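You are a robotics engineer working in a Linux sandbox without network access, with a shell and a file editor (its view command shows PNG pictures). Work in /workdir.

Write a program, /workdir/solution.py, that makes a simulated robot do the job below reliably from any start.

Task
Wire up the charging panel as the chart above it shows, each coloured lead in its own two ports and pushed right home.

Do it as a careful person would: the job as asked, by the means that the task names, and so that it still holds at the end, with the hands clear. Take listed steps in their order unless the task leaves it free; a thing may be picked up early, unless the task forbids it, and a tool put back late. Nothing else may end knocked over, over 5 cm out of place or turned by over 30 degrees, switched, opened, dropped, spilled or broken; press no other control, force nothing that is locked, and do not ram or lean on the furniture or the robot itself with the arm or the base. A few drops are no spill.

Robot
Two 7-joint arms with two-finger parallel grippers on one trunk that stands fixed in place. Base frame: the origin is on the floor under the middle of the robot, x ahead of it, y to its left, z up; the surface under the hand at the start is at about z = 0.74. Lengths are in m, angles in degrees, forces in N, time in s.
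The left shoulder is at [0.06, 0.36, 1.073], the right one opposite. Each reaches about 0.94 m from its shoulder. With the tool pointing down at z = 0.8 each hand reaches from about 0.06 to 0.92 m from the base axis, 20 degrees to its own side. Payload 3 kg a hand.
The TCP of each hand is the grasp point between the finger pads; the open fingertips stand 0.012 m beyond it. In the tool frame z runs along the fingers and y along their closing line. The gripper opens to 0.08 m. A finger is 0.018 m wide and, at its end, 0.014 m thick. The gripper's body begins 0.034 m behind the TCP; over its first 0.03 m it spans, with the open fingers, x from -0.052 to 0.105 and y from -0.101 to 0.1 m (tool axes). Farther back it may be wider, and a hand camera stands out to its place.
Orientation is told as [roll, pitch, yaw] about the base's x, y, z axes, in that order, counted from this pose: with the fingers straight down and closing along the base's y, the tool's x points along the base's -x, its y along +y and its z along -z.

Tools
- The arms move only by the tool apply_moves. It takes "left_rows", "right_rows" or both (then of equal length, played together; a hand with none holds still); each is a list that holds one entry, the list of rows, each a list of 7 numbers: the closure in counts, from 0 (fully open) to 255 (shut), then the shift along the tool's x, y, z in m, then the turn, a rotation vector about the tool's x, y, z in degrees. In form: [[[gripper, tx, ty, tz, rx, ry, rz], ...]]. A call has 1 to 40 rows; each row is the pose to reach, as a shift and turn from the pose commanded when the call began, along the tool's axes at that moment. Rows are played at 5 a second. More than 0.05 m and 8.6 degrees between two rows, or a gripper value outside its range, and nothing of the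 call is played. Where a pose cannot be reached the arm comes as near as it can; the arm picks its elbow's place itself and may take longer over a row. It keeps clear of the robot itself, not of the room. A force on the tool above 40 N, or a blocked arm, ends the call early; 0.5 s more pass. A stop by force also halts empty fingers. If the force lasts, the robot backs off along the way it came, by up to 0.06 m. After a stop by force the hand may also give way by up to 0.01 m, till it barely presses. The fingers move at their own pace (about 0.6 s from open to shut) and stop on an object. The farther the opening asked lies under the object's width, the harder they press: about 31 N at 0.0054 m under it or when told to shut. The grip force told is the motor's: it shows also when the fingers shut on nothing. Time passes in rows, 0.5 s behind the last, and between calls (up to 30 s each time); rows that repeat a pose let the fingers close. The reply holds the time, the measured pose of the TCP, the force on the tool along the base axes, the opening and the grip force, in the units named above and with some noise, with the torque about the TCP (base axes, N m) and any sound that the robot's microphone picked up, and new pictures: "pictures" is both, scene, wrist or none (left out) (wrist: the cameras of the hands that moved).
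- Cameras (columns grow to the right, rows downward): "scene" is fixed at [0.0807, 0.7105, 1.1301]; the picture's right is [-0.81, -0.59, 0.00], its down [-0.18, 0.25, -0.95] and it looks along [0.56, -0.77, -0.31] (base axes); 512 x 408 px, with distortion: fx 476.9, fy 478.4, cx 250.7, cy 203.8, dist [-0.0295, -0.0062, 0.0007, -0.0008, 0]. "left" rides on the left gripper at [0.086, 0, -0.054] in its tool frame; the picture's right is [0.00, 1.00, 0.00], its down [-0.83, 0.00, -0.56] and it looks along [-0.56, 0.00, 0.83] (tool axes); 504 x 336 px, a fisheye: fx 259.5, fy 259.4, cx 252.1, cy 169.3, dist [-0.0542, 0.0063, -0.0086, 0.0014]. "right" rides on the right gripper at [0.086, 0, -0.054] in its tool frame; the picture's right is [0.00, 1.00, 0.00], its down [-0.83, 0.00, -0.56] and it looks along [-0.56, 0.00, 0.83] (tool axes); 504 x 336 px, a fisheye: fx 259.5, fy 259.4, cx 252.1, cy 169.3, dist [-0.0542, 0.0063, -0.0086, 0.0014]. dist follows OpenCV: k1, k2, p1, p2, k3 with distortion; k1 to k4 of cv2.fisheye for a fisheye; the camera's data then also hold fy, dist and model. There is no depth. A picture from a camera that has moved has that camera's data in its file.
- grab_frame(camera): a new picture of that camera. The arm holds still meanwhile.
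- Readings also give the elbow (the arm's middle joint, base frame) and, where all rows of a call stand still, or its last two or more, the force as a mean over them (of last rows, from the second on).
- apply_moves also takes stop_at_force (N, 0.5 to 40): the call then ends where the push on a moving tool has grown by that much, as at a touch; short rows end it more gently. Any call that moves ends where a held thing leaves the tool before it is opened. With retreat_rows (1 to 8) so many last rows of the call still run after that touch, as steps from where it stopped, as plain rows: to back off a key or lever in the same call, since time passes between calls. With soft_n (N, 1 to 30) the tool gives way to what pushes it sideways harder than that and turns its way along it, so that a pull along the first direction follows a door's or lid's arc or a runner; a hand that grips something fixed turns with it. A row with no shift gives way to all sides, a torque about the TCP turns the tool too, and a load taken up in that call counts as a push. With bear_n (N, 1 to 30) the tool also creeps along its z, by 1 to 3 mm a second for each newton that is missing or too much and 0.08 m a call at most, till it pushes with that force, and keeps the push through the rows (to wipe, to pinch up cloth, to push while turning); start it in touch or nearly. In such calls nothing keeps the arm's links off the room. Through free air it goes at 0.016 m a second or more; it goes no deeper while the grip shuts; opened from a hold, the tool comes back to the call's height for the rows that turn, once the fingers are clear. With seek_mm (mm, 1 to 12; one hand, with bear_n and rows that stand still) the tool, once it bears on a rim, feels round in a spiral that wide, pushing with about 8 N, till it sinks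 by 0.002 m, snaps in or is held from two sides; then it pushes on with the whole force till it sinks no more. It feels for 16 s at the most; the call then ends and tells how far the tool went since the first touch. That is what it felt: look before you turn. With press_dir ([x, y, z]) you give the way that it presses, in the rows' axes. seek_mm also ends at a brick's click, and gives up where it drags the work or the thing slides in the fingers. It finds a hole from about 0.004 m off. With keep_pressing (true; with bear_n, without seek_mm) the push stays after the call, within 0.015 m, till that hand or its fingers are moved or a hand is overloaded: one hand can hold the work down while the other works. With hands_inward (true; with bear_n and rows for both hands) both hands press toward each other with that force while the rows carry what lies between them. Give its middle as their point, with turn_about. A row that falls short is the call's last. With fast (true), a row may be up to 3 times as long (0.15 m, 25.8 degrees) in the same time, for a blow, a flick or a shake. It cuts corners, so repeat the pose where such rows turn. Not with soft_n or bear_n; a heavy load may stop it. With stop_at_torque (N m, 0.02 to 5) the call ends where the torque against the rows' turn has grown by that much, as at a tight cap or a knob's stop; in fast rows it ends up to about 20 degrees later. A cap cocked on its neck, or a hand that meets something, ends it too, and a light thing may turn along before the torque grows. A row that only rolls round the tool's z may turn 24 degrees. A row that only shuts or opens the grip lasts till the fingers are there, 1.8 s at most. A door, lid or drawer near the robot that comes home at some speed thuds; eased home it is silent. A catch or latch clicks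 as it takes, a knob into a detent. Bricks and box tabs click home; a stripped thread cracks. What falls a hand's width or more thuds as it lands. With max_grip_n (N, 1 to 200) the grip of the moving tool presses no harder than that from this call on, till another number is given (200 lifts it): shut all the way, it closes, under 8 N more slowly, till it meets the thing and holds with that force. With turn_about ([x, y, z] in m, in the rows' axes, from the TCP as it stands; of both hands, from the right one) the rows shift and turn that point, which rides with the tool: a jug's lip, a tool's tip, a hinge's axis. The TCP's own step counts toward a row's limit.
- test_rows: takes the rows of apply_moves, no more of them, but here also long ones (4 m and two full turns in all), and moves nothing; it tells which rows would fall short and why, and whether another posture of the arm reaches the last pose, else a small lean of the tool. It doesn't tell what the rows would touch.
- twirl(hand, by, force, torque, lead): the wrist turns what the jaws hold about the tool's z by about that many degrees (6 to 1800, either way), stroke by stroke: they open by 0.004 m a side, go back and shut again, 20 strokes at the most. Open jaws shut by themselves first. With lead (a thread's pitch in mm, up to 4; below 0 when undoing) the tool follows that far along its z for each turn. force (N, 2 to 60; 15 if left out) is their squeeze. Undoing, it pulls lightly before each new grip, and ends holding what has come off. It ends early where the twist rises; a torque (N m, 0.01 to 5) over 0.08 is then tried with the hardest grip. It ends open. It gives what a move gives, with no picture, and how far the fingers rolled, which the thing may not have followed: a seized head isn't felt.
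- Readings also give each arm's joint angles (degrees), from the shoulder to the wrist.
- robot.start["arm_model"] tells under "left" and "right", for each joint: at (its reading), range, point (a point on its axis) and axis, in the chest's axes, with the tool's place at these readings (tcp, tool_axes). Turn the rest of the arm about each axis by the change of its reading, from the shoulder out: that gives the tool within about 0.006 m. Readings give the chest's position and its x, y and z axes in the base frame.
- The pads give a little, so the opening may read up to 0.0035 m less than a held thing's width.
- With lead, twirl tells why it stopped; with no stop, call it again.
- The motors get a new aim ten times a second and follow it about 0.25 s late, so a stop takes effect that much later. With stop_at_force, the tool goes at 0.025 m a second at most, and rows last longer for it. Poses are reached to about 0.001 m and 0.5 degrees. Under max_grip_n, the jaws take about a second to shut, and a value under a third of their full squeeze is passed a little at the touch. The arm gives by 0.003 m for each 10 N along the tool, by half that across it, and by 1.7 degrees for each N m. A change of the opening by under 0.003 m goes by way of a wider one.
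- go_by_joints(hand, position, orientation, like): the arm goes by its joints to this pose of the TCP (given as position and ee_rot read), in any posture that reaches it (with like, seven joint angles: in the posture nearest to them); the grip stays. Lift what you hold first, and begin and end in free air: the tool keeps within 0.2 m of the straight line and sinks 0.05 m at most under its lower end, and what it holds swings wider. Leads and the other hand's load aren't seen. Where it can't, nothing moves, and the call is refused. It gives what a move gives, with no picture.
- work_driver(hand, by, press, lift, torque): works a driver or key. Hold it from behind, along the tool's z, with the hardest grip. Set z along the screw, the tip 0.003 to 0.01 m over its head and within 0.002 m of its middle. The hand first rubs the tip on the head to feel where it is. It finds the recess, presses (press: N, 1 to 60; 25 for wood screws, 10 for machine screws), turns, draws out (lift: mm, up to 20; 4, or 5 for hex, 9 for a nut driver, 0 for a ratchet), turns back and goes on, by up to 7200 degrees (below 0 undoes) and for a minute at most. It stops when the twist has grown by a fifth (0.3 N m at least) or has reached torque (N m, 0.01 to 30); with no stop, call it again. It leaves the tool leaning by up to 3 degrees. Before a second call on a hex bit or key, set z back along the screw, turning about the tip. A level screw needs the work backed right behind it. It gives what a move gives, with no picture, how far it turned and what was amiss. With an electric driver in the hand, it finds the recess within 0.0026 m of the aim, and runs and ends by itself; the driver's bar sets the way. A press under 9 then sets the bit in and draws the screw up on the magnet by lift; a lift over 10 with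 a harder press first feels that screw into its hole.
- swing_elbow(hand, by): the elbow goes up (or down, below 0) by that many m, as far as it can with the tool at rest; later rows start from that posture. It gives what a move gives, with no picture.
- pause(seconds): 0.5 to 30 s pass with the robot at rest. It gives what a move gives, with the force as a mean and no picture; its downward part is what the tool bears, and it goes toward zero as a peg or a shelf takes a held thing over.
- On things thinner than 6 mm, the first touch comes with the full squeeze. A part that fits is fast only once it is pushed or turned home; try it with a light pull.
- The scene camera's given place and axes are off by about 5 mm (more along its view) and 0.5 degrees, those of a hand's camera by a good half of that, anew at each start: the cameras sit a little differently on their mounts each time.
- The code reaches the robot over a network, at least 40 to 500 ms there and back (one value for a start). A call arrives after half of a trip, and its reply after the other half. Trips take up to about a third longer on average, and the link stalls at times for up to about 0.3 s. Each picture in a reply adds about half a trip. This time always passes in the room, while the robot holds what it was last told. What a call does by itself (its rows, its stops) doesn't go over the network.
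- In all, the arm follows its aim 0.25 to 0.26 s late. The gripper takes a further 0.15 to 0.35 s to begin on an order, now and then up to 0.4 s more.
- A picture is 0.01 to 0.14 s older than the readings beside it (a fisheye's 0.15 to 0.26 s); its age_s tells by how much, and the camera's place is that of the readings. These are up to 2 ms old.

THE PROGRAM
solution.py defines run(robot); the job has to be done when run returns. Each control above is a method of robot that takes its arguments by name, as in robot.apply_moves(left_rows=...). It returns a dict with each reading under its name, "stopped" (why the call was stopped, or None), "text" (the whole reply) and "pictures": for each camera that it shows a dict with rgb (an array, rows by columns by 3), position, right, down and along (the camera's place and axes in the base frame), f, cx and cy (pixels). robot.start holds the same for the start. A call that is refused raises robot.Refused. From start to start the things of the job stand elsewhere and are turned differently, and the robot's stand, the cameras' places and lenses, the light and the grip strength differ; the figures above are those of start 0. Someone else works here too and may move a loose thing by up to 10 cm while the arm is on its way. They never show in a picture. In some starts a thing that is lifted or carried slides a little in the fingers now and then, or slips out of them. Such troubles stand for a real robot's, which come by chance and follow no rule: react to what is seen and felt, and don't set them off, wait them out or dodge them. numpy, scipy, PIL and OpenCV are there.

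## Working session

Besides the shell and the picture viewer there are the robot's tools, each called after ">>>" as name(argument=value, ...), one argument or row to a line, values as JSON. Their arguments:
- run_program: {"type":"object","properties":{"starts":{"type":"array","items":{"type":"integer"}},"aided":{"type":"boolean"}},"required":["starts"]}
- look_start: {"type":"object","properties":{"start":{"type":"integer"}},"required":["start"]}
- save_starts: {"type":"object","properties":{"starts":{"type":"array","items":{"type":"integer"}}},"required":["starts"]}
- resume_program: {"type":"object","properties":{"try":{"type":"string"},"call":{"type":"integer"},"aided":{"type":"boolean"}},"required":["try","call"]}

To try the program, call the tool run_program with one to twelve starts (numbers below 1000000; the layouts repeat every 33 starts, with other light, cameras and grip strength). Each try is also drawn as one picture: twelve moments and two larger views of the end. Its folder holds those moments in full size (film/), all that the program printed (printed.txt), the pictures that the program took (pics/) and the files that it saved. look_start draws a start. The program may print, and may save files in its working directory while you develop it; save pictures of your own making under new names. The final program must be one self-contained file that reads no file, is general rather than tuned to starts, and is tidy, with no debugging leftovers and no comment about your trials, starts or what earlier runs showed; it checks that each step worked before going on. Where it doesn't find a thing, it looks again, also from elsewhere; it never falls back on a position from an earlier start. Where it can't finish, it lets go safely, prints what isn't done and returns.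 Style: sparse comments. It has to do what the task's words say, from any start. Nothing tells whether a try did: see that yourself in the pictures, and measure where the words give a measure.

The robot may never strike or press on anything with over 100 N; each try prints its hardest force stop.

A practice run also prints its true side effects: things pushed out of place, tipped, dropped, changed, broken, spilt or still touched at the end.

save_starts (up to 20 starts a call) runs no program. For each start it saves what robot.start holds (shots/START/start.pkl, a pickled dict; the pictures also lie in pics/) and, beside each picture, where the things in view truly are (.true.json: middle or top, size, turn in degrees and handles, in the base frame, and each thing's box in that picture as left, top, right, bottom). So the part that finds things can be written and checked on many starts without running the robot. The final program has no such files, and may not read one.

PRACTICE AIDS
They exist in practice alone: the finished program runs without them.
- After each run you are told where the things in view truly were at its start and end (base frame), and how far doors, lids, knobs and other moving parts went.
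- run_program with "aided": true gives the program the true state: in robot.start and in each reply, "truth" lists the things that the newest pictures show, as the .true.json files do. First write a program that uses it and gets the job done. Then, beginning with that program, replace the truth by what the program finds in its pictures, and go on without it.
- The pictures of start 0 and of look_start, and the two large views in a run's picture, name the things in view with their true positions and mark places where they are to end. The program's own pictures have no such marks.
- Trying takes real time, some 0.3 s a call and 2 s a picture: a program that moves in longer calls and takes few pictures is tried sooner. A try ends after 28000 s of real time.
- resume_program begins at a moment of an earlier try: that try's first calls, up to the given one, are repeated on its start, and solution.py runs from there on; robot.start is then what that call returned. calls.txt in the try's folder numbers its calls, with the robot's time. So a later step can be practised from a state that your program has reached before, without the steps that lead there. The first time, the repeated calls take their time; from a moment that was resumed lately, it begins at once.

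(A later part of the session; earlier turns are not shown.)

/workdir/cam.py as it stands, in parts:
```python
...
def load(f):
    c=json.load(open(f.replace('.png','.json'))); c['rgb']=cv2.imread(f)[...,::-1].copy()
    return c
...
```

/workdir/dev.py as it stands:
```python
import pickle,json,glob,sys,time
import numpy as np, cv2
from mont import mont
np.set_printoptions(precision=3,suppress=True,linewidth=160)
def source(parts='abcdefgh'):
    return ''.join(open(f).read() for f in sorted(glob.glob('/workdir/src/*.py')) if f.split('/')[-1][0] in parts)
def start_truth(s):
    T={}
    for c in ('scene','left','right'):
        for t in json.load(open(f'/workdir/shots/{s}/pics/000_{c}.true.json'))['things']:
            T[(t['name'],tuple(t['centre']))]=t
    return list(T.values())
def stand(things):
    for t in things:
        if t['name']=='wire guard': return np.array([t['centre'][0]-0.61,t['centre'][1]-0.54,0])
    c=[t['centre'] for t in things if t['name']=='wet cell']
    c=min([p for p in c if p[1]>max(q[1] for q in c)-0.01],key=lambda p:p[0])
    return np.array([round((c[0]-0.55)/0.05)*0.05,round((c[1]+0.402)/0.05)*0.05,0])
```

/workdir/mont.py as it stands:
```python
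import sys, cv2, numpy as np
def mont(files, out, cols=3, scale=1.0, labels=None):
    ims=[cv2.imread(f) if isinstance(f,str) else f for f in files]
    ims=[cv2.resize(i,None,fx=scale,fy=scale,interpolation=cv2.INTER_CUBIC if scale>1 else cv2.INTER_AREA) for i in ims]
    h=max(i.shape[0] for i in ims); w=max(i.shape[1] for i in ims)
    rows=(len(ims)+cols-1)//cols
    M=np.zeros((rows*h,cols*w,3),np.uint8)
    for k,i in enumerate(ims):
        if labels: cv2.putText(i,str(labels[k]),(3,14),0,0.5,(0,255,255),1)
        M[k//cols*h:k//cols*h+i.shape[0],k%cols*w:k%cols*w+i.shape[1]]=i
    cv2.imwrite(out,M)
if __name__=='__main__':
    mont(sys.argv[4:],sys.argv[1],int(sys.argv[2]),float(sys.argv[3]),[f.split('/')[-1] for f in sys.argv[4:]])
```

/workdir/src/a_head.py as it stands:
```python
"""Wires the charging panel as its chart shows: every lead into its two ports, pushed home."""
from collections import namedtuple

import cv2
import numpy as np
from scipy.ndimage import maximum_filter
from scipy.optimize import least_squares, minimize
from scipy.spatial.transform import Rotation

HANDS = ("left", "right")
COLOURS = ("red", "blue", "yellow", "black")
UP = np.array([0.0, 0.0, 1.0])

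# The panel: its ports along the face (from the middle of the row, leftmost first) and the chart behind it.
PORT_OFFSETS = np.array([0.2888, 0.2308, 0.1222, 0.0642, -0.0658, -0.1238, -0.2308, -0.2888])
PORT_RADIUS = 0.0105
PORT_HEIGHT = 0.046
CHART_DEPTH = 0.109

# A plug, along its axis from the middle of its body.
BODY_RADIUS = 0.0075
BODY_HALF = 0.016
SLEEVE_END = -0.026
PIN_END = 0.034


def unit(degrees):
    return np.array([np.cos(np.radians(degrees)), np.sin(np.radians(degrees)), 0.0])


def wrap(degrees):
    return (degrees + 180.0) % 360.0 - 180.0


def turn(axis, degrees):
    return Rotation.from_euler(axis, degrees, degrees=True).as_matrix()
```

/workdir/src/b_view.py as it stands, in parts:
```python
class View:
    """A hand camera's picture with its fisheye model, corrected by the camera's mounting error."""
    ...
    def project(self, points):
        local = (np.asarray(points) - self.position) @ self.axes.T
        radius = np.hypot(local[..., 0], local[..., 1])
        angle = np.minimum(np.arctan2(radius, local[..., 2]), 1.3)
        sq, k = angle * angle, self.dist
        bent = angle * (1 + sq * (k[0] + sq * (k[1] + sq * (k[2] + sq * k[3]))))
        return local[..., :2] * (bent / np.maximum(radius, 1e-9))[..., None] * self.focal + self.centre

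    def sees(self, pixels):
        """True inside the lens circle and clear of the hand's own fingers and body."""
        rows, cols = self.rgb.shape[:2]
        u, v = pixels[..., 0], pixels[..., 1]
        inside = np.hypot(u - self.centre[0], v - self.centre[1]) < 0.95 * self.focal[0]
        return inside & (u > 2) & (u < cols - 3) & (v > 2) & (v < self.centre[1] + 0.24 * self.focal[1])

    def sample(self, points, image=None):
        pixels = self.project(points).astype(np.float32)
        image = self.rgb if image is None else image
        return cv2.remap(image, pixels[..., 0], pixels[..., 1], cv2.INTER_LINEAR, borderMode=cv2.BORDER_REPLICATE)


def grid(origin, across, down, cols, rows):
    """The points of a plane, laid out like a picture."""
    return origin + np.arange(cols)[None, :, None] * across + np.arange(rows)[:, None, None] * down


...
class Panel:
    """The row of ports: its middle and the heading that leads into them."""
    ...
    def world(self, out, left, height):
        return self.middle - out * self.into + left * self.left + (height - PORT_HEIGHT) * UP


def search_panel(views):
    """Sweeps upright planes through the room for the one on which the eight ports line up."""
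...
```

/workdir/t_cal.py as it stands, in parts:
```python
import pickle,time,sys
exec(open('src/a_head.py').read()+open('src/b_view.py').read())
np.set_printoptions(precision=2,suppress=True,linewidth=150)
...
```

View /workdir/v/m.png

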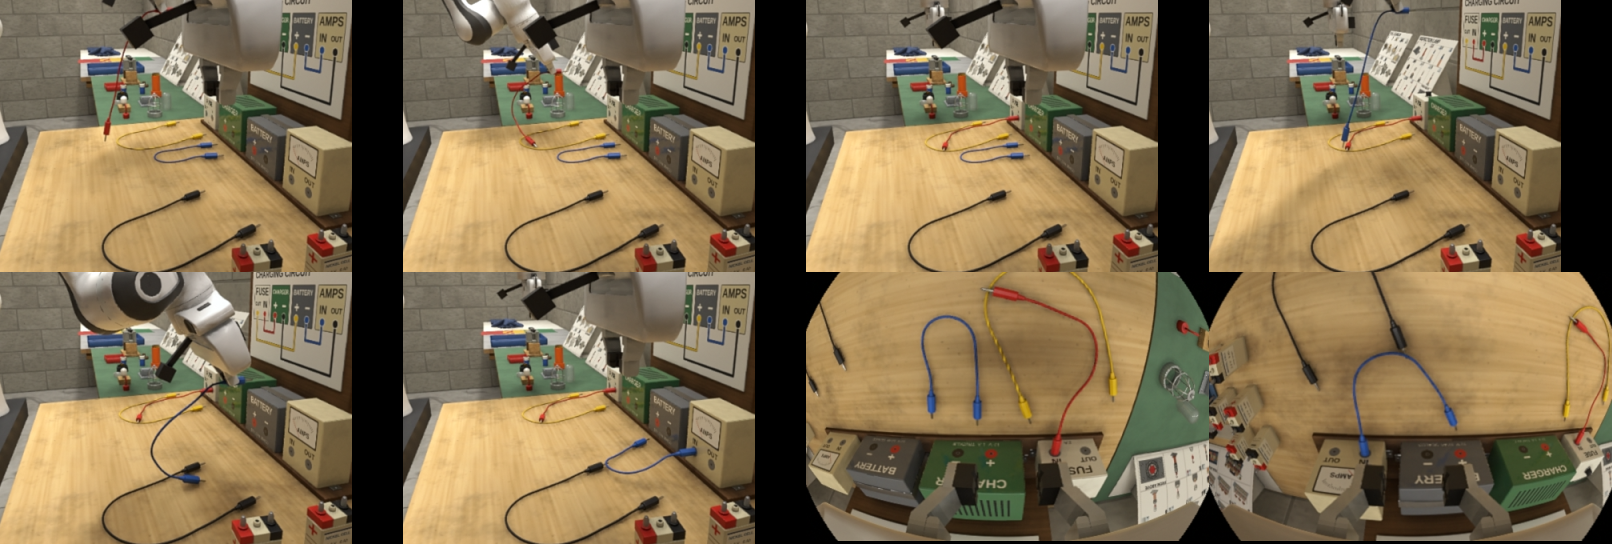

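```bash
cd /workdir && python3 - <<'E'
from dev import *
exec(source('ab'))
O={}
for s in range(33):
    d=pickle.load(open(f'shots/{s}/start.pkl','rb')); T=start_truth(s)
    try: o=stand(T)
    except Exception: 
        sc,P=search_panel([View(d['pictures'][h],h,np.zeros(6)) for h in HANDS]); o=np.round((P.middle-[0.75,0.0735,0.786])/0.05)*0.05; print(s,sc,P.middle)
    O[s]=o
print({s:tuple(np.round(o[:2],2).tolist()) for s,o in O.items()})
pickle.dump(O,open('v/stands.pkl','wb'))
ims=[]
for s in range(0,20):
    d=pickle.load(open(f'shots/{s}/start.pkl','rb')); o=O[s]
    P=Panel(*(np.array([0.75,0.0735,0.786])+o),0)
    G=grid(P.world(-0.02,0.5,0.005),-0.002*P.left,-0.002*P.into,500,250)
    acc=0;w=0
    for h in HANDS:
        v=View(d['pictures'][h],h,np.zeros(6)); k=v.sees(v.project(G))/np.linalg.norm(G-v.position,axis=2)**16
        acc=acc+v.sample(G)*k[...,None]; w=w+k
    ims.append((acc/(w[...,None]+1e-9)).astype(np.uint8)[...,::-1].copy())
mont(ims,'v/m.png',4,0.9,list(range(33)))
E
```

```text
15 0.26152396 [ 0.75  -0.13   0.787]
{0: (0.0, 0.0), 1: (0.05, -0.05), 2: (0.0, -0.05), 3: (0.05, -0.1), 4: (0.05, -0.1), 5: (0.05, 0.0), 6: (0.0, -0.2), 7: (0.0, 0.0), 8: (0.05, -0.05), 9: (0.05, -0.2), 10: (0.0, -0.05), 11: (0.05, -0.05), 12: (0.0, -0.05), 13: (0.0, -0.05), 14: (0.05, -0.15), 15: (0.0, -0.2), 16: (0.05, -0.2), 17: (0.05, -0.05), 18: (0.0, -0.15), 19: (0.05, -0.15), 20: (0.05, -0.1), 21: (0.05, -0.1), 22: (0.05, -0.15), 23: (0.05, 0.0), 24: (0.0, -0.05), 25: (0.0, -0.15), 26: (0.05, 0.0), 27: (0.05, -0.1), 28: (0.0, 0.0), 29: (0.0, -0.1), 30: (0.0, 0.0), 31: (0.0, -0.15), 32: (0.05, -0.1)}
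```

View /workdir/v/m.png

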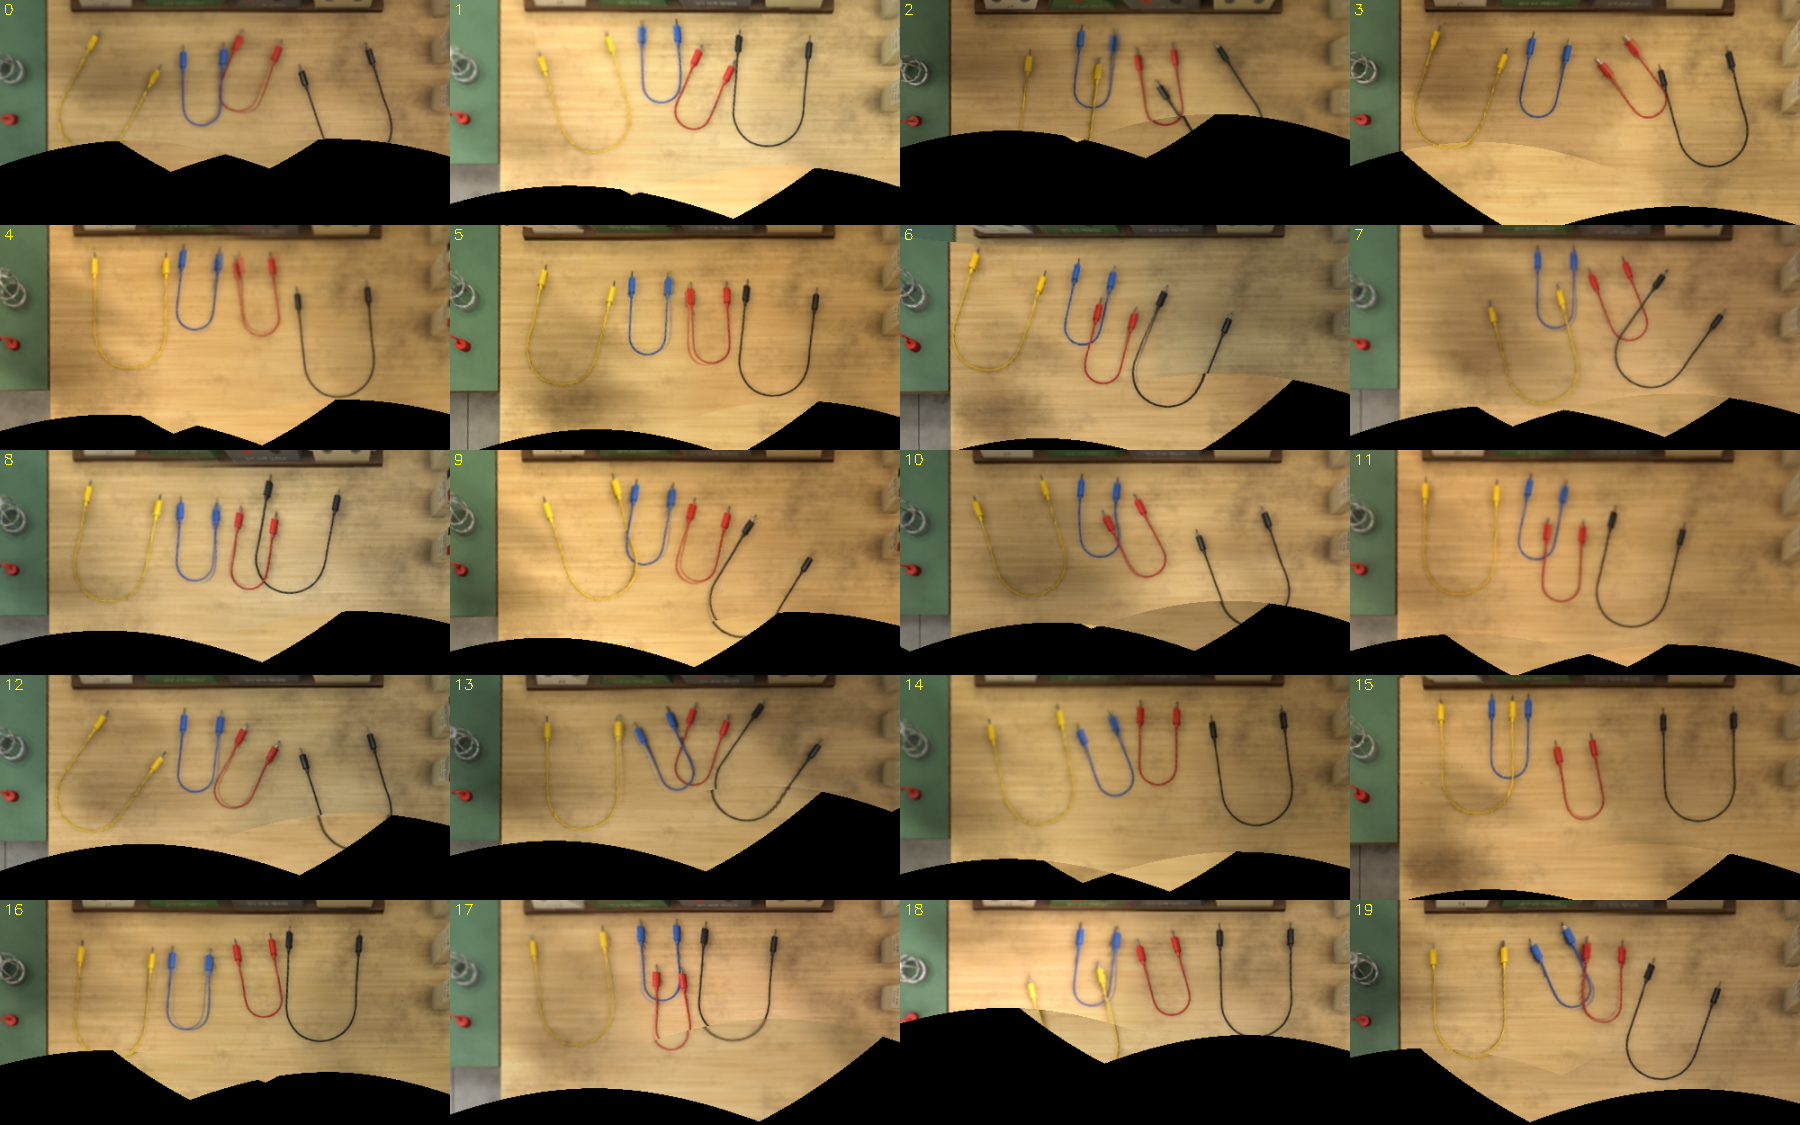

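```bash
cd /workdir && python3 - <<'E'
from dev import *
exec(source('ab'))
O=pickle.load(open('v/stands.pkl','rb'))
F={c:[] for c in COLOURS}; W=[]; raw={c:[] for c in COLOURS}; wr=[]
for s in range(33):
    d=pickle.load(open(f'shots/{s}/start.pkl','rb')); o=O[s]; T=start_truth(s)
    P=Panel(*(np.array([0.75,0.0735,0.786])+o),0)
    G=grid(P.world(0.03,0.36,0.005),-0.002*P.left,-0.002*P.into,360,170)
    for h in HANDS:
        v=View(d['pictures'][h],h,np.zeros(6)); k=v.sees(v.project(G)); im=v.sample(G)
        wood=np.median(im[k],0); wr.append(wood)
        f=lambda x:(lambda L:np.stack([L[...,0]-L[...,1],L[...,2]-L[...,1],L[...,1]],-1))(np.log((x+6)/(wood+6)))
        W.append(np.percentile(f(im[k]),[8,92],axis=0))
        for t in T:
            if 'plug' in t['name']:
                c=t['name'].split()[0]; p=np.array(t['centre'])-0.009*unit(t['yaw']%180-90)
                if np.linalg.norm(p-v.position)>0.5 or not v.sees(v.project(p)): continue
                pa=v.sample(grid(p+[-.008,-.008,0],np.array([.001,0,0]),np.array([0,.001,0]),17,17))
                pa=cv2.blur(pa,(5,5)).reshape(-1,3); i=np.linalg.norm(f(pa),axis=1).argmax()
                F[c].append(f(pa[i])); raw[c].append(pa[i])
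print('wood',np.percentile(wr,[0,50,100],axis=0)); print('wood spread',np.min(W,0)[0],np.max(W,0)[1])
for c in COLOURS: print(c,len(F[c]),np.percentile(F[c],[0,10,50,90,100],axis=0).T,np.median(raw[c],0))
E
```

```text
wood [[125.156 101.026  64.731]
 [186.062 149.268  94.141]
 [245.812 199.551 132.312]]
wood spread [-0.091 -0.053 -0.379] [0.039 0.069 0.255]
red 58 [[ 0.913  0.98   1.046  1.104  1.13 ]
 [-0.1    0.007  0.112  0.191  0.274]
 [-1.445 -1.329 -1.18  -1.045 -0.882]] [158.125  41.025  28.231]
blue 39 [[-0.764 -0.702 -0.64  -0.552 -0.435]
 [ 0.854  0.885  0.947  0.984  1.016]
 [-0.903 -0.743 -0.518 -0.427 -0.391]] [ 48.458  79.59  141.854]
yellow 44 [[-0.069 -0.013  0.019  0.028  0.062]
 [-1.366 -1.289 -1.142 -0.871 -0.547]
 [-0.182  0.004  0.102  0.217  0.299]] [207.109 162.423  27.224]
black 56 [[-0.133 -0.103 -0.057 -0.004  0.023]
 [ 0.069  0.126  0.214  0.28   0.354]
 [-1.594 -1.494 -1.387 -1.226 -1.059]] [39.541 32.714 24.596]
```

```bash
cd /workdir && cat > src/c_bench.py <<'E'


class Layer:
    """One picture laid flat on the bench: how much of each lead's colour every spot holds (0 to 1)."""

    def __init__(self, view, panel):
        self.view, self.panel = view, panel
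        points = bench_grid(panel, BODY_RADIUS)
        rgb = view.sample(points) + 4.0
        seen = view.sees(view.project(points))
        wood = np.median(rgb[seen & on_bench(panel.local(points), 0.02)], axis=0)
        red, green, blue = np.moveaxis(rgb / wood, 2, 0)
        disc = cv2.getStructuringElement(cv2.MORPH_ELLIPSE, (31, 31))
        light = cv2.blur(cv2.morphologyEx(cv2.blur(green, (3, 3)), cv2.MORPH_CLOSE, disc), (9, 9))
        shares = {"red": (red - green) / (0.5 * light), "blue": (blue - green) / (0.8 * light),
                  "yellow": (green - blue) / (0.7 * light),
                  "black": (0.92 - np.maximum(np.maximum(red, green), blue) / light) / 0.6}
        shares["black"] -= 2 * np.clip(np.maximum(shares["red"], shares["blue"]) - 0.1, 0, 1)
        self.shares = {colour: np.clip(share, 0, 1) for colour, share in shares.items()}
        self.seen = seen.astype(np.float32)

    def look_up(self, image, points):
        """The image's values along the lines of sight through these points."""
        eye, local = self.panel.local(self.view.position), self.panel.local(points)
        flat = eye + (local - eye) * ((eye[2] - BODY_RADIUS) / (eye[2] - local[..., 2:]))
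        return at_cells(image, flat)


def bench_grid(panel, height):
    return grid(panel.world(0, BENCH_HALF, height), -CELL * panel.left, -CELL * panel.into,
                round(2 * BENCH_HALF / CELL), round(BENCH_DEPTH / CELL))


def at_cells(image, local):
    cells = np.array([local[..., 0] / CELL, (BENCH_HALF - local[..., 1]) / CELL])
    return map_coordinates(image, cells.reshape(2, -1), order=1).reshape(local.shape[:-1])


def on_bench(local, margin):
    return (local[..., 0] > BASE_LIP + margin) & (np.abs(local[..., 1]) < BENCH_HALF - margin)


def merge(layers, height):
    """Colour maps of the bench at one height, each spot taken from the views most nearly above it."""
    panel = layers[0].panel
    points = bench_grid(panel, height)
    total, maps = 1e-9, dict.fromkeys(COLOURS, 0.0)
    for layer in layers:
        sight = np.linalg.norm(points - layer.view.position, axis=2)
        weight = (layer.look_up(layer.seen, points) > 0.99) * (0.3 / sight) ** 24
        total = total + weight
        for colour in COLOURS:
            maps[colour] = maps[colour] + weight * layer.look_up(layer.shares[colour], points)
    usable = on_bench(panel.local(points), 0.0)
    return {colour: (share / total * usable).astype(np.float32) for colour, share in maps.items()}


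class Plug(namedtuple("Plug", "colour middle heading pitch score")):
    """A plug: the middle of its body and the way its pin points."""

    @property
    def axis(self):
        return np.cos(np.radians(self.pitch)) * unit(self.heading) + np.sin(np.radians(self.pitch)) * UP

    def at(self, along):
        return self.middle + np.multiply.outer(along, self.axis)


def find_plugs(colour, share, panel):
    """The plug-shaped patches of a colour map, best first."""
    body = [(a, b) for a in (-12, -6, 0, 6, 12) for b in (-4, 0, 4)]
    beside = [(a, b) for a in (-12, -6, 0, 6, 12) for b in (-12, 12)]
    ends = [(22, -5), (22, 5), (24, -4), (24, 4), (-23, -8), (-23, 8), (-25, -7), (-25, 7)]
    tail, nose = [(-21, 0), (-24, -2), (-24, 2), (-30, 0), (-36, 0)], [(25, -2), (25, 2), (30, 0), (39, 0), (43, 0)]
    parts = [(body, 0.75), (beside, -0.5), (ends, -0.4), (tail, 0.25), (nose, -0.25)]
    spots = 0.001 * np.concatenate([part for part, _ in parts])
    weights = np.concatenate([[weight / len(part)] * len(part) for part, weight in parts])
    headings = np.arange(0, 360, 6)
    axes, sides = unit(headings).T, unit(headings + 90).T
    offsets = spots[None, :, :1] * axes[:, None] + spots[None, :, 1:] * sides[:, None]
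    rows, cols = np.nonzero(cv2.blur(share, (9, 9))[::2, ::2] > 0.55)
    middles = bench_grid(panel, BODY_RADIUS)[2 * rows, 2 * cols]
    scores = np.array([at_cells(share, panel.local(middle + offsets)) @ weights for middle in middles])
    plugs = []
    while scores.size and scores.max() > 0.42:
        best, heading = np.unravel_index(scores.argmax(), scores.shape)
        plug = Plug(colour, middles[best], wrap(headings[heading]), 0.0, scores.max())
        plugs.append(plug)
        apart = middles - plug.middle
        scores[(np.abs(apart @ plug.axis) < 0.028) & (np.abs(apart @ unit(plug.heading + 90)) < 0.012)] = 0
    return plugs


def outline(plug, eye):
    """Points on the edge of the plug's body as seen from a place, and the ways out of it there."""
    sight = (plug.middle - eye) / np.linalg.norm(plug.middle - eye)
    side = np.cross(sight, plug.axis)
    side /= np.linalg.norm(side)
    along, top = np.cross(side, sight), np.cross(side, plug.axis)
    top *= np.sign(top @ along)
    points = [plug.at(a) + s * BODY_RADIUS * side for a in np.linspace(-0.011, 0.011, 7) for s in (-1, 1)]
    ways = [s * side for _ in range(7) for s in (-1, 1)]
    for end in (-1, 1):
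        for angle in np.radians([-42, -34, -26, 26, 34, 42] if end > 0 else [-50, -44, 44, 50]):
            rim = np.sin(angle) * side + np.cos(angle) * end * top
            points.append(plug.at(end * BODY_HALF) + BODY_RADIUS * rim)
            ways.append(end * along)
    return np.array(points), np.array(ways)


def fit_plug(plug, layers):
    """Moves a plug's outline onto its edges in the pictures. Its score becomes the part that fits."""
    def posed(values):
        return plug._replace(middle=0.001 * values[:3], heading=values[3], pitch=values[4])

    values = np.concatenate([1000 * plug.middle, [plug.heading, plug.pitch]])
    lying = 1000 * (layers[0].panel.bench + BODY_RADIUS)
    for reach in (0.007, 0.004, 0.003):
        steps, edges = np.linspace(-reach, reach, 29), []
        for layer in layers:
            eye = layer.view.position
            points, ways = outline(posed(values), eye)
            lines = points[:, None] + steps[:, None] * ways[:, None]
            share = layer.look_up(layer.shares[plug.colour], lines)
            fall = gaussian_filter1d(-share, 0.0007 / (steps[1] - steps[0]), order=1) / (steps[1] - steps[0])
            good = (fall.max(1) > 80) & (layer.look_up(layer.seen, lines).min(1) > 0.99)
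            edges.append((eye, good, lines[np.arange(len(lines)), fall.argmax(1)] - eye))

        def errors(values):
            misses = []
            for eye, good, rays in edges:
                points, ways = outline(posed(values), eye)
                length = np.linalg.norm(points - eye, axis=1)
                miss = eye + rays * (length / np.linalg.norm(rays, axis=1))[:, None] - points
                misses.append(((miss * ways).sum(1) / (0.0003 + 0.002 * length))[good])
            return np.concatenate(misses + [[(values[2] - lying) / 3, values[4] / 4]])

        fit = least_squares(errors, values, loss="soft_l1", diff_step=1e-5)
        values = fit.x
    return posed(values)._replace(score=np.sum(np.abs(fit.fun[:-2]) < 2) / sum(len(e[1]) for e in edges))


def trace(plug, maps, panel):
    """The cable's course from a plug's sleeve on, every CABLE_STEP; it may pass under other leads."""
    own = maps[plug.colour]
    others = np.max([share for colour, share in maps.items() if colour != plug.colour], axis=0)
    bends, ahead = np.arange(-36, 37, 3), np.linspace(0.5, 2.0, 4) * CABLE_STEP
    course, heading, hidden = [plug.at(SLEEVE_END)], plug.heading + 180, 0
    while len(course) < 0.7 / CABLE_STEP and hidden < 5:
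        lines = panel.local(course[-1] + unit(heading + bends).T[:, None] * ahead[:, None])
        found, covered = at_cells(own, lines).mean(1), at_cells(others, lines).mean(1)
        best = np.argmax(found + 0.15 * covered - (bends / 60) ** 2)
        hidden = 0 if found[best] > 0.15 else hidden + (1 if covered[best] > 0.25 else 2)
        heading += bends[best]
        course.append(course[-1] + CABLE_STEP * unit(heading))
    return np.array(course[:len(course) - 2])
E
python3 - <<'E'
import re
s=open('src/a_head.py').read()
s=s.replace("from scipy.ndimage import maximum_filter","from scipy.ndimage import gaussian_filter1d, map_coordinates, maximum_filter")
s=s.replace("CHART_DEPTH = 0.109\n","CHART_DEPTH = 0.109\nBASE_LIP = 0.022\n\n# The part of the bench that is mapped, and the steps of the maps and of a traced cable.\nBENCH_DEPTH = 0.48\nBENCH_HALF = 0.41\nCELL = 0.001\nCABLE_STEP = 0.008\n")
s=s.replace("np.sin(np.radians(degrees)), 0.0])","np.sin(np.radians(degrees)), np.zeros_like(degrees)])")
open('src/a_head.py','w').write(s)
E
cat > t_det.py <<'E'
from dev import *
exec(source('abc'))
O=pickle.load(open('v/stands.pkl','rb'))
BGR={'red':(0,0,255),'blue':(255,80,0),'yellow':(0,220,255),'black':(160,160,160)}
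ims=[];lens={c:[] for c in COLOURS}
for s in map(int,sys.argv[1:]):
    d=pickle.load(open(f'shots/{s}/start.pkl','rb')); o=O[s]; T=start_truth(s)
    P=Panel(*(np.array([0.75,0.0735,0.786])+o),0); t0=time.time()
    Ls=[Layer(View(d['pictures'][h],h,np.zeros(6)),P) for h in HANDS]
    M=merge(Ls,BODY_RADIUS); C=merge(Ls,0.002)
    im=np.clip(sum(C[c][...,None]*np.array(BGR[c]) for c in COLOURS),0,255).astype(np.uint8).copy()
    px=lambda p:(lambda l:np.stack([(BENCH_HALF-l[...,1])/CELL,l[...,0]/CELL],-1).astype(np.int32))(P.local(p))
    line=f'{s}: '
    for c in COLOURS:
        ps=find_plugs(c,M[c],P)
        for p in ps:
            tt=[t for t in T if t['name']==c+' banana plug']
            e=min(((np.linalg.norm(np.array(t['centre'])-p.at(0.009)),wrap(t['yaw']%180-90-p.heading)) for t in tt),default=(9,0))
            tr=trace(p,C,P); cv2.polylines(im,[px(tr)],False,(0,255,0),1); cv2.line(im,px(p.middle),px(p.at(0.034)),(255,255,255),2)
            line+='%s%.2f(%.0f,%.0f) '%(c[0] if c!='black' else 'k',p.score,e[0]*1e3,e[1])
    print(line,'%.1fs'%(time.time()-t0)); ims.append(im)
mont(ims[:12],'v/m.png',3,0.7,sys.argv[1:])
E
python3 t_det.py 1 3 6 7 8 9 13 15 17 18 19 20 21 22 23 24 25 26 27 28 29 30 31 32
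```

```text
1: r0.94(3,-1) r0.88(1,1) r0.52(45,-169) b0.83(5,-2) b0.70(4,0) b0.47(41,172) y0.64(4,-1) y0.50(4,-1) k0.72(5,1) k0.48(63,-167) k0.47(9,1) k0.45(37,163)  1.0s
3: r0.78(6,4) r0.74(3,4) r0.45(51,172) r0.42(49,172) b0.92(8,1) b0.88(6,1) b0.55(42,169) b0.48(45,169) y0.88(7,-1) y0.85(7,-1) k0.70(6,3) k0.65(1,-3)  0.9s
6: r0.95(3,-1) r0.84(5,4) r0.58(43,167) r0.50(42,166) b0.87(1,0) b0.81(5,0) b0.51(42,168) b0.48(45,168) y0.84(1,-1) y0.73(1,-1) k0.60(6,2) k0.48(130,2) k0.48(162,26) k0.45(218,-70)  0.8s
7: r0.87(5,-3) r0.85(4,-3) r0.51(49,171) b0.86(4,0) b0.78(1,0) b0.49(44,168) b0.45(47,168) y0.72(2,2) y0.71(1,2) k0.59(9,0)  0.9s
8: r0.90(6,-4) r0.81(6,-4) r0.46(52,-172) r0.42(52,-172) b0.83(6,3) b0.70(4,-3) b0.48(44,171) b0.43(42,-165) y0.79(4,0) y0.74(7,0) k0.69(9,0) k0.50(5,0)  0.9s
9: r0.90(8,-2) r0.82(7,-2) r0.49(40,-170) b0.84(7,3) b0.76(7,-1) b0.49(40,171) b0.43(40,173) y0.70(4,0) y0.67(5,4) k0.65(5,4) k0.48(29,-164)  0.9s
13: r0.93(6,-3) r0.92(7,-2) r0.44(46,166) b0.90(6,-3) b0.80(8,-4) b0.46(50,165) b0.43(50,-172) y0.85(9,1) y0.49(9,7) k0.61(8,0)  0.9s
15: r0.92(3,-1) r0.88(2,-1) r0.51(47,167) r0.50(45,-169) b0.86(3,-1) b0.84(5,-1) b0.52(44,-169) b0.50(45,-169) y0.80(4,0) y0.78(1,1) y0.46(45,-168) y0.45(48,-173) k0.70(5,2) k0.69(3,2)  0.9s
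17: r0.93(5,1) r0.87(6,0) r0.52(43,-167) b0.86(4,2) b0.81(4,2) y0.66(4,1) y0.53(3,1) k0.60(6,0) k0.51(6,5)  0.9s
18: r0.93(6,2) r0.84(5,-4) r0.53(45,-166) r0.48(42,-166) b0.87(3,1) b0.75(7,1) b0.47(43,-167) b0.45(39,169) y0.52(3,0) k0.65(7,1) k0.43(30,-161)  0.9s
19: r0.83(6,-3) r0.73(4,-3) r0.49(47,-165) r0.47(46,165) b0.80(5,2) b0.73(5,3) b0.48(67,-171) b0.46(47,170) y0.85(4,1) y0.82(4,1) k0.70(7,-2) k0.48(36,-164)  0.9s
20: r0.93(1,0) r0.93(2,0) r0.53(47,-168) r0.43(48,174) b0.86(2,-2) b0.79(1,-2) b0.46(46,-170) y0.81(3,-1) y0.74(3,-1) k0.62(7,-4) k0.45(36,-166)  0.9s
21: r0.92(2,0) r0.88(1,0) r0.49(44,-168) r0.48(45,-168) b0.78(3,0) b0.76(2,0) b0.46(46,-168) b0.43(45,-174) y0.76(3,0) y0.49(3,0) k0.71(5,-2) k0.60(3,-2) k0.47(45,166) k0.45(41,-164)  0.9s
22: r0.95(2,-1) r0.92(2,1) r0.56(44,-169) r0.53(45,-167) b0.83(2,0) b0.80(3,4) b0.47(46,-164) b0.46(47,-174) y0.67(3,1) y0.59(3,1) k0.71(3,2) k0.70(6,-4)  0.8s
23: r0.89(3,1) r0.85(3,1) r0.49(48,-167) b0.80(4,-1) b0.49(47,-169) b0.47(3,-1) y0.81(2,-3) y0.67(5,3) k0.45(9,-7)  0.8s
24: r0.90(4,1) r0.84(5,1) r0.52(42,169) r0.47(44,169) b0.87(4,-1) b0.79(4,-1) b0.49(45,167) b0.46(44,-163) y0.84(4,0) y0.74(4,0)  0.8s
25: r0.92(1,-1) r0.88(1,-1) r0.53(46,-169) r0.52(45,-169) b0.90(2,-2) b0.84(4,4) b0.49(44,166) b0.49(45,-164) y0.80(1,2) y0.74(3,2)  0.9s
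26: r0.90(1,0) r0.87(2,0) r0.50(45,-168) r0.47(47,-168) b0.81(4,0) b0.73(1,0) b0.49(42,168) y0.71(2,2) y0.70(3,2) k0.65(3,0)  0.9s
27: r0.94(4,1) r0.92(4,1) r0.49(47,169) r0.47(48,-167) b0.86(5,3) b0.81(3,-3) b0.48(46,-171) b0.44(47,165) y0.78(3,-1) y0.69(4,3) k0.66(3,3) k0.46(45,171) k0.43(13,-15)  0.9s
28: r0.95(3,0) r0.93(6,0) r0.52(44,168) r0.52(41,-162) b0.88(4,1) b0.80(5,1) b0.49(41,169) b0.47(42,-167) y0.84(4,-4) y0.82(3,2) k0.51(8,2)  0.9s
29: r0.92(4,0) r0.81(4,-2) r0.44(47,-168) b0.89(5,2) b0.80(4,1) b0.52(43,170) b0.46(44,-167) y0.83(4,0) y0.73(4,5) k0.61(3,3) k0.48(6,-3)  0.9s
30: r0.93(4,2) r0.78(1,-1) r0.51(43,170) r0.43(46,167) b0.87(2,1) b0.78(2,1) b0.49(45,175) b0.47(45,169) y0.85(4,-1) y0.77(4,-1) y0.47(44,-169) k0.59(10,4) k0.44(11,3)  0.9s
31: r0.92(2,3) r0.92(2,3) r0.51(45,-171) r0.47(47,171) b0.89(6,3) b0.80(3,-3) b0.51(41,171) b0.49(43,171) y0.86(6,2) y0.86(7,2) y0.47(40,-172) y0.47(40,170) k0.63(2,2) k0.61(7,-4)  0.9s
32: r0.88(5,0) r0.65(3,-1) r0.47(43,168) b0.87(3,3) b0.79(4,3) b0.50(42,-165) b0.47(43,-165) y0.84(4,0) y0.83(2,0) k0.74(5,1) k0.44(8,6)  0.9s
```

View /workdir/v/m.png

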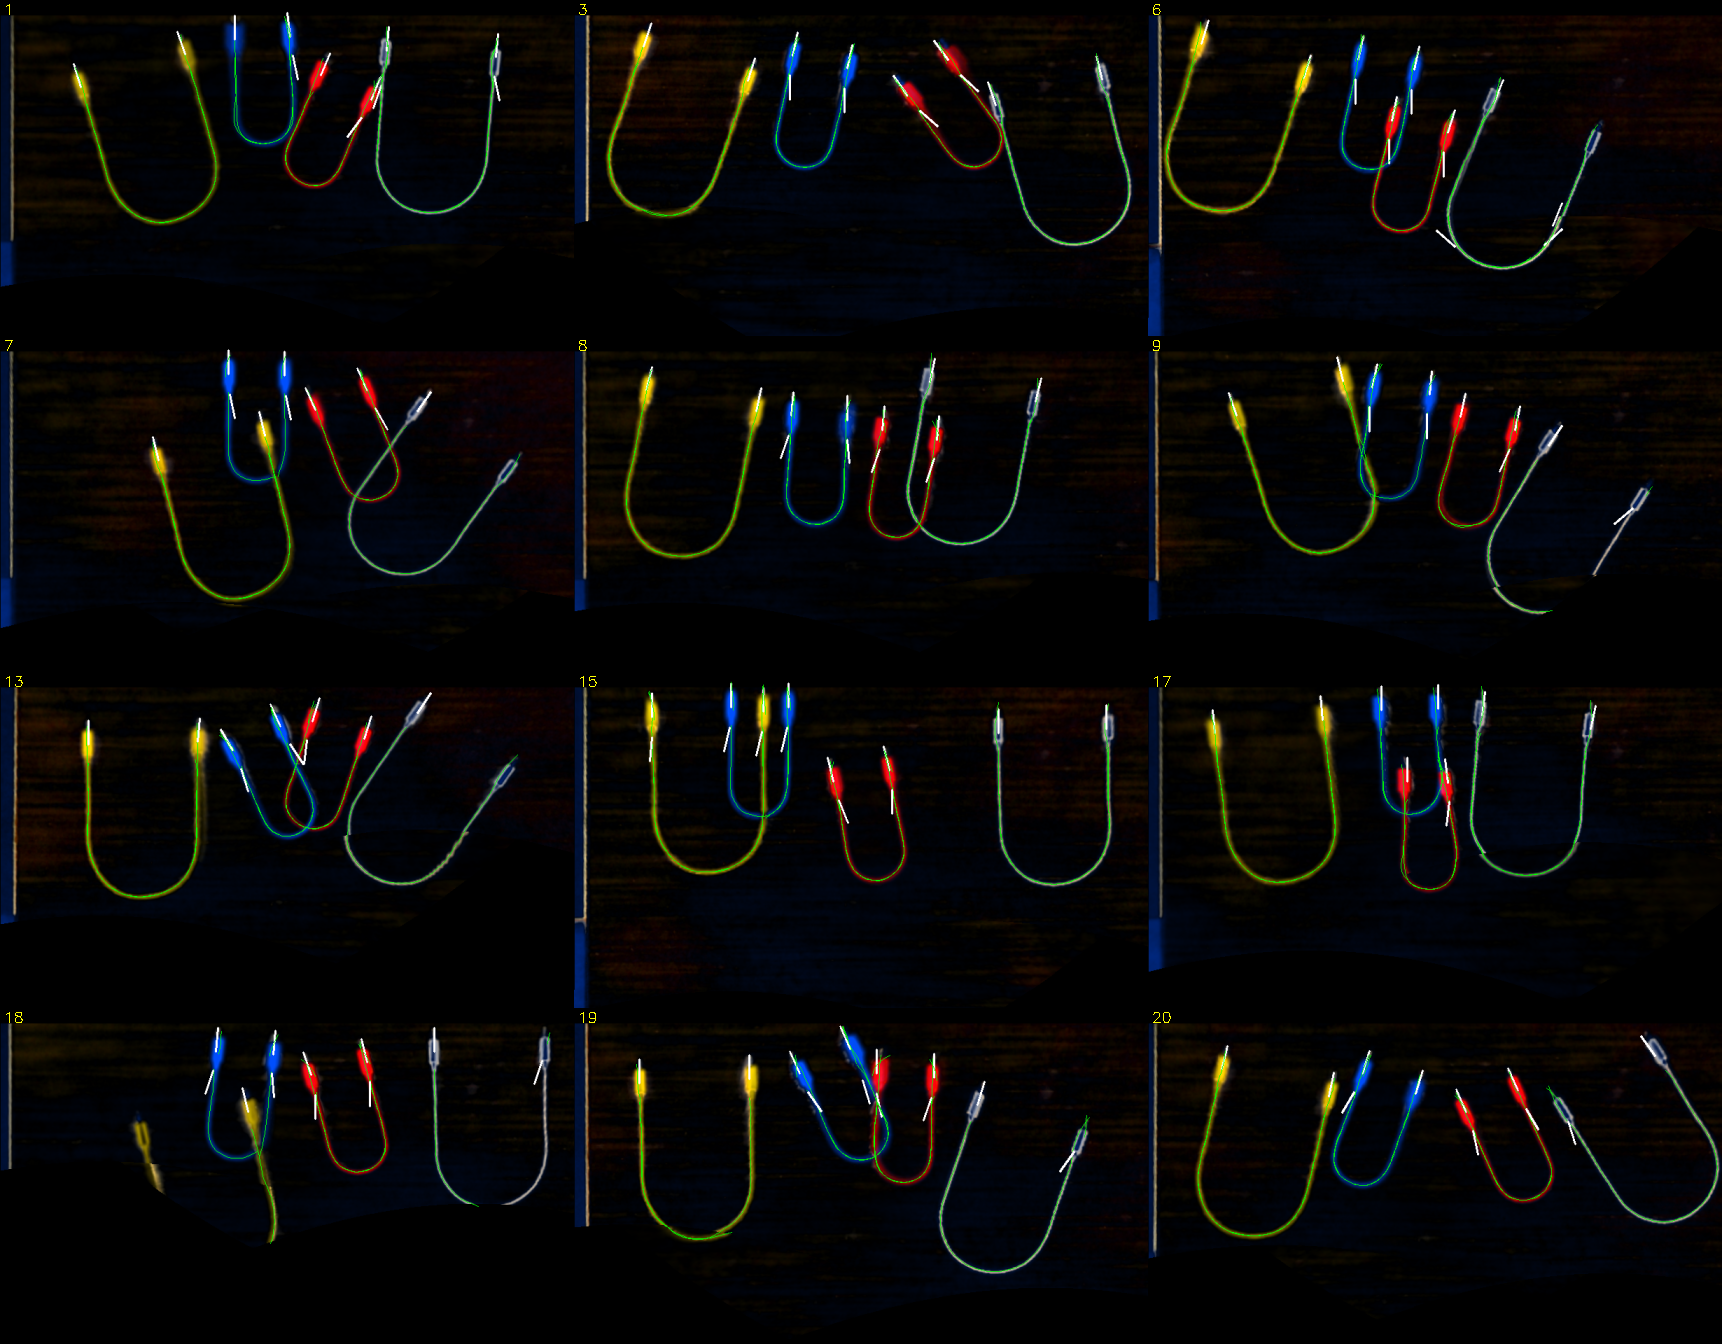

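```bash
cd /workdir && python3 - <<'E'
s=open('src/c_bench.py').read()
old=s[s.index('        shares = {"red"'):s.index('        self.shares = ')]
new='''        red, green, blue = red / light, green / light, blue / light
        bluish = np.clip(0.5 + 8 * np.maximum(blue - 1.0, blue - 1.75 * green), 0, 1)
        shares = {"red": (red - green) / 0.5, "blue": bluish * (blue - green) / 0.8, "yellow": (green - blue) / 0.7}
        shares["black"] = (1 - bluish) * (0.9 - red) / 0.55 - 2 * np.clip(shares["red"] - 0.15, 0, 1)
'''
s=s.replace(old,new)
old=s[s.index('    body = [(a, b)'):s.index('    spots = ')]
new='''    share = cv2.morphologyEx(share, cv2.MORPH_CLOSE, cv2.getStructuringElement(cv2.MORPH_ELLIPSE, (7, 7)))
    body = [(a, b) for a in (-13, -7, 0, 7, 13) for b in (-5, 5)]
    beside = [(a, b) for a in (-12, -6, 0, 6, 12) for b in (-12, 12)]
    ends = [(22, -6), (22, 6), (24, -5), (24, 5), (-23, -9), (-23, 9), (-25, -8), (-25, 8)]
    tail, nose = [(-21, 0), (-24, -2), (-24, 2), (-30, 0), (-36, 0)], [(25, -3), (25, 3), (39, 0), (43, 0), (47, 0)]
    parts = [(body, 0.85), (beside, -0.5), (ends, -0.4), (tail, 0.15), (nose, -0.2)]
'''
s=s.replace(old,new)
s=s.replace("scores[(np.abs(apart @ plug.axis) < 0.028) & (np.abs(apart @ unit(plug.heading + 90)) < 0.012)] = 0","scores[(np.abs(apart @ plug.axis + 0.009) < 0.037) & (np.abs(apart @ unit(plug.heading + 90)) < 0.012)] = 0")
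s=s.replace("while scores.size and scores.max() > 0.42:","while scores.size and scores.max() > 0.4 and len(plugs) < 2:")
open('src/c_bench.py','w').write(s)
s=open('t_det.py').read()
s=s.replace("            line+='%s","            if p.score<0.65 or e[0]>0.012 or abs(e[1])>6: line+='%s").replace("        for p in ps:\n","        line+='' if len(ps)==2 else f'[{c} {len(ps)}] '\n        for p in ps:\n")
s=s.replace("tr=trace(p,C,P);","tr=trace(p,C,P); q=[x for x in ps if x is not p]; lens[c]+=[np.linalg.norm(tr-q[0].at(SLEEVE_END),axis=1).argmin()*CABLE_STEP] if q else [];")
s=s.replace("ims[:12]","ims[:6]")+"\nfor c in COLOURS: print(c,np.percentile(lens[c],[10,25,50,75,90,100]))\n"
open('t_det.py','w').write(s)
E
python3 t_det.py 1 6 13 18 19 23 3 7 8 9 15 17 20 21 22 24 25 26 27 28 29 30 31 32 0 2 4 5 10 11 12 14 16
```

```text
1: b0.62(3,0) y0.59(4,-1) y0.47(4,-1)  1.2s
6:  1.1s
13: y0.47(9,7)  0.9s
18: [yellow 1] y0.52(1,0)  0.9s
19:  1.0s
23: b0.53(4,-1) y0.63(5,3)  1.0s
3:  0.9s
7:  0.9s
8:  0.9s
9: y0.64(3,-2)  0.9s
15:  0.9s
17: y0.58(5,1) y0.50(3,1)  0.9s
20:  1.0s
21: y0.50(5,0)  1.0s
22: y0.62(4,1) y0.58(5,1)  1.0s
24:  0.9s
25:  0.9s
26: y0.64(2,2) y0.64(3,2)  1.0s
27:  0.9s
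28:  1.0s
29:  0.9s
30:  0.9s
31:  0.9s
32: r0.61(2,5)  0.9s
0:  0.9s
2: b0.63(8,0)  0.9s
4: r0.51(5,-5)  0.9s
5:  0.9s
10:  0.9s
11:  0.9s
12:  0.9s
14: b0.60(4,-3) y0.60(3,0)  1.0s
16:  0.9s
red [0.288 0.288 0.292 0.296 0.296 0.304]
blue [0.    0.008 0.288 0.296 0.304 0.312]
yellow [0.    0.472 0.48  0.48  0.488 0.488]
black [0.    0.    0.472 0.48  0.48  0.488]
```

```bash
cd /workdir && python3 - <<'E'
from dev import *
exec(source('abc'))
O=pickle.load(open('v/stands.pkl','rb'))
ims=[]
for s in (18,17,1,13,21):
    d=pickle.load(open(f'shots/{s}/start.pkl','rb')); o=O[s]; T=start_truth(s)
    P=Panel(*(np.array([0.75,0.0735,0.786])+o),0)
    t=max([t for t in T if t['name']=='yellow banana plug'],key=lambda t:t['centre'][1]); p=np.array(t['centre'])
    v=View(d['pictures']['left'],'left',np.zeros(6)); L=Layer(v,P)
    G=grid(p+[0.04,0.04,0],np.array([0,-.001,0]),np.array([-.001,0,0]),80,90)
    im=v.sample(G); ims+=[im.astype(np.uint8)[...,::-1].copy(),cv2.cvtColor((255*L.look_up(L.shares['yellow'],G)).astype(np.uint8),cv2.COLOR_GRAY2BGR)]
    print(s,im[50,24:58:3].astype(int).T)
mont(ims,'v/m.png',10,2)
E
```

```text
18 [[254 247 235 226 245 254 255 255 251 246 244 252]
 [208 198 188 179 204 240 255 254 226 200 194 201]
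 [146 138 130 107  83 100 146 137  94 108 130 141]]
17 [[192 190 187 184 192 215 229 215 184 144 155 168]
 [156 154 152 149 154 177 192 177 147 111 124 137]
 [103 103 100  87  68  58  54  40  35  39  74  92]]
1 [[224 218 214 208 205 215 242 255 255 249 227 209]
 [181 176 173 168 164 172 201 226 228 211 183 168]
 [114 111 109 106  91  68  62  69  67  63  75  95]]
13 [[143 140 136 135 129 136 158 180 182 171 144 129]
 [113 111 108 107 102 106 124 145 146 136 115 103]
 [ 72  70  69  69  60  41  22  26  23  26  45  62]]
21 [[210 202 199 218 243 246 244 227 207 201 207 213]
 [161 154 151 167 189 192 188 173 157 155 161 165]
 [ 98  93  78  61  50  40  33  31  57  87 100 103]]
```

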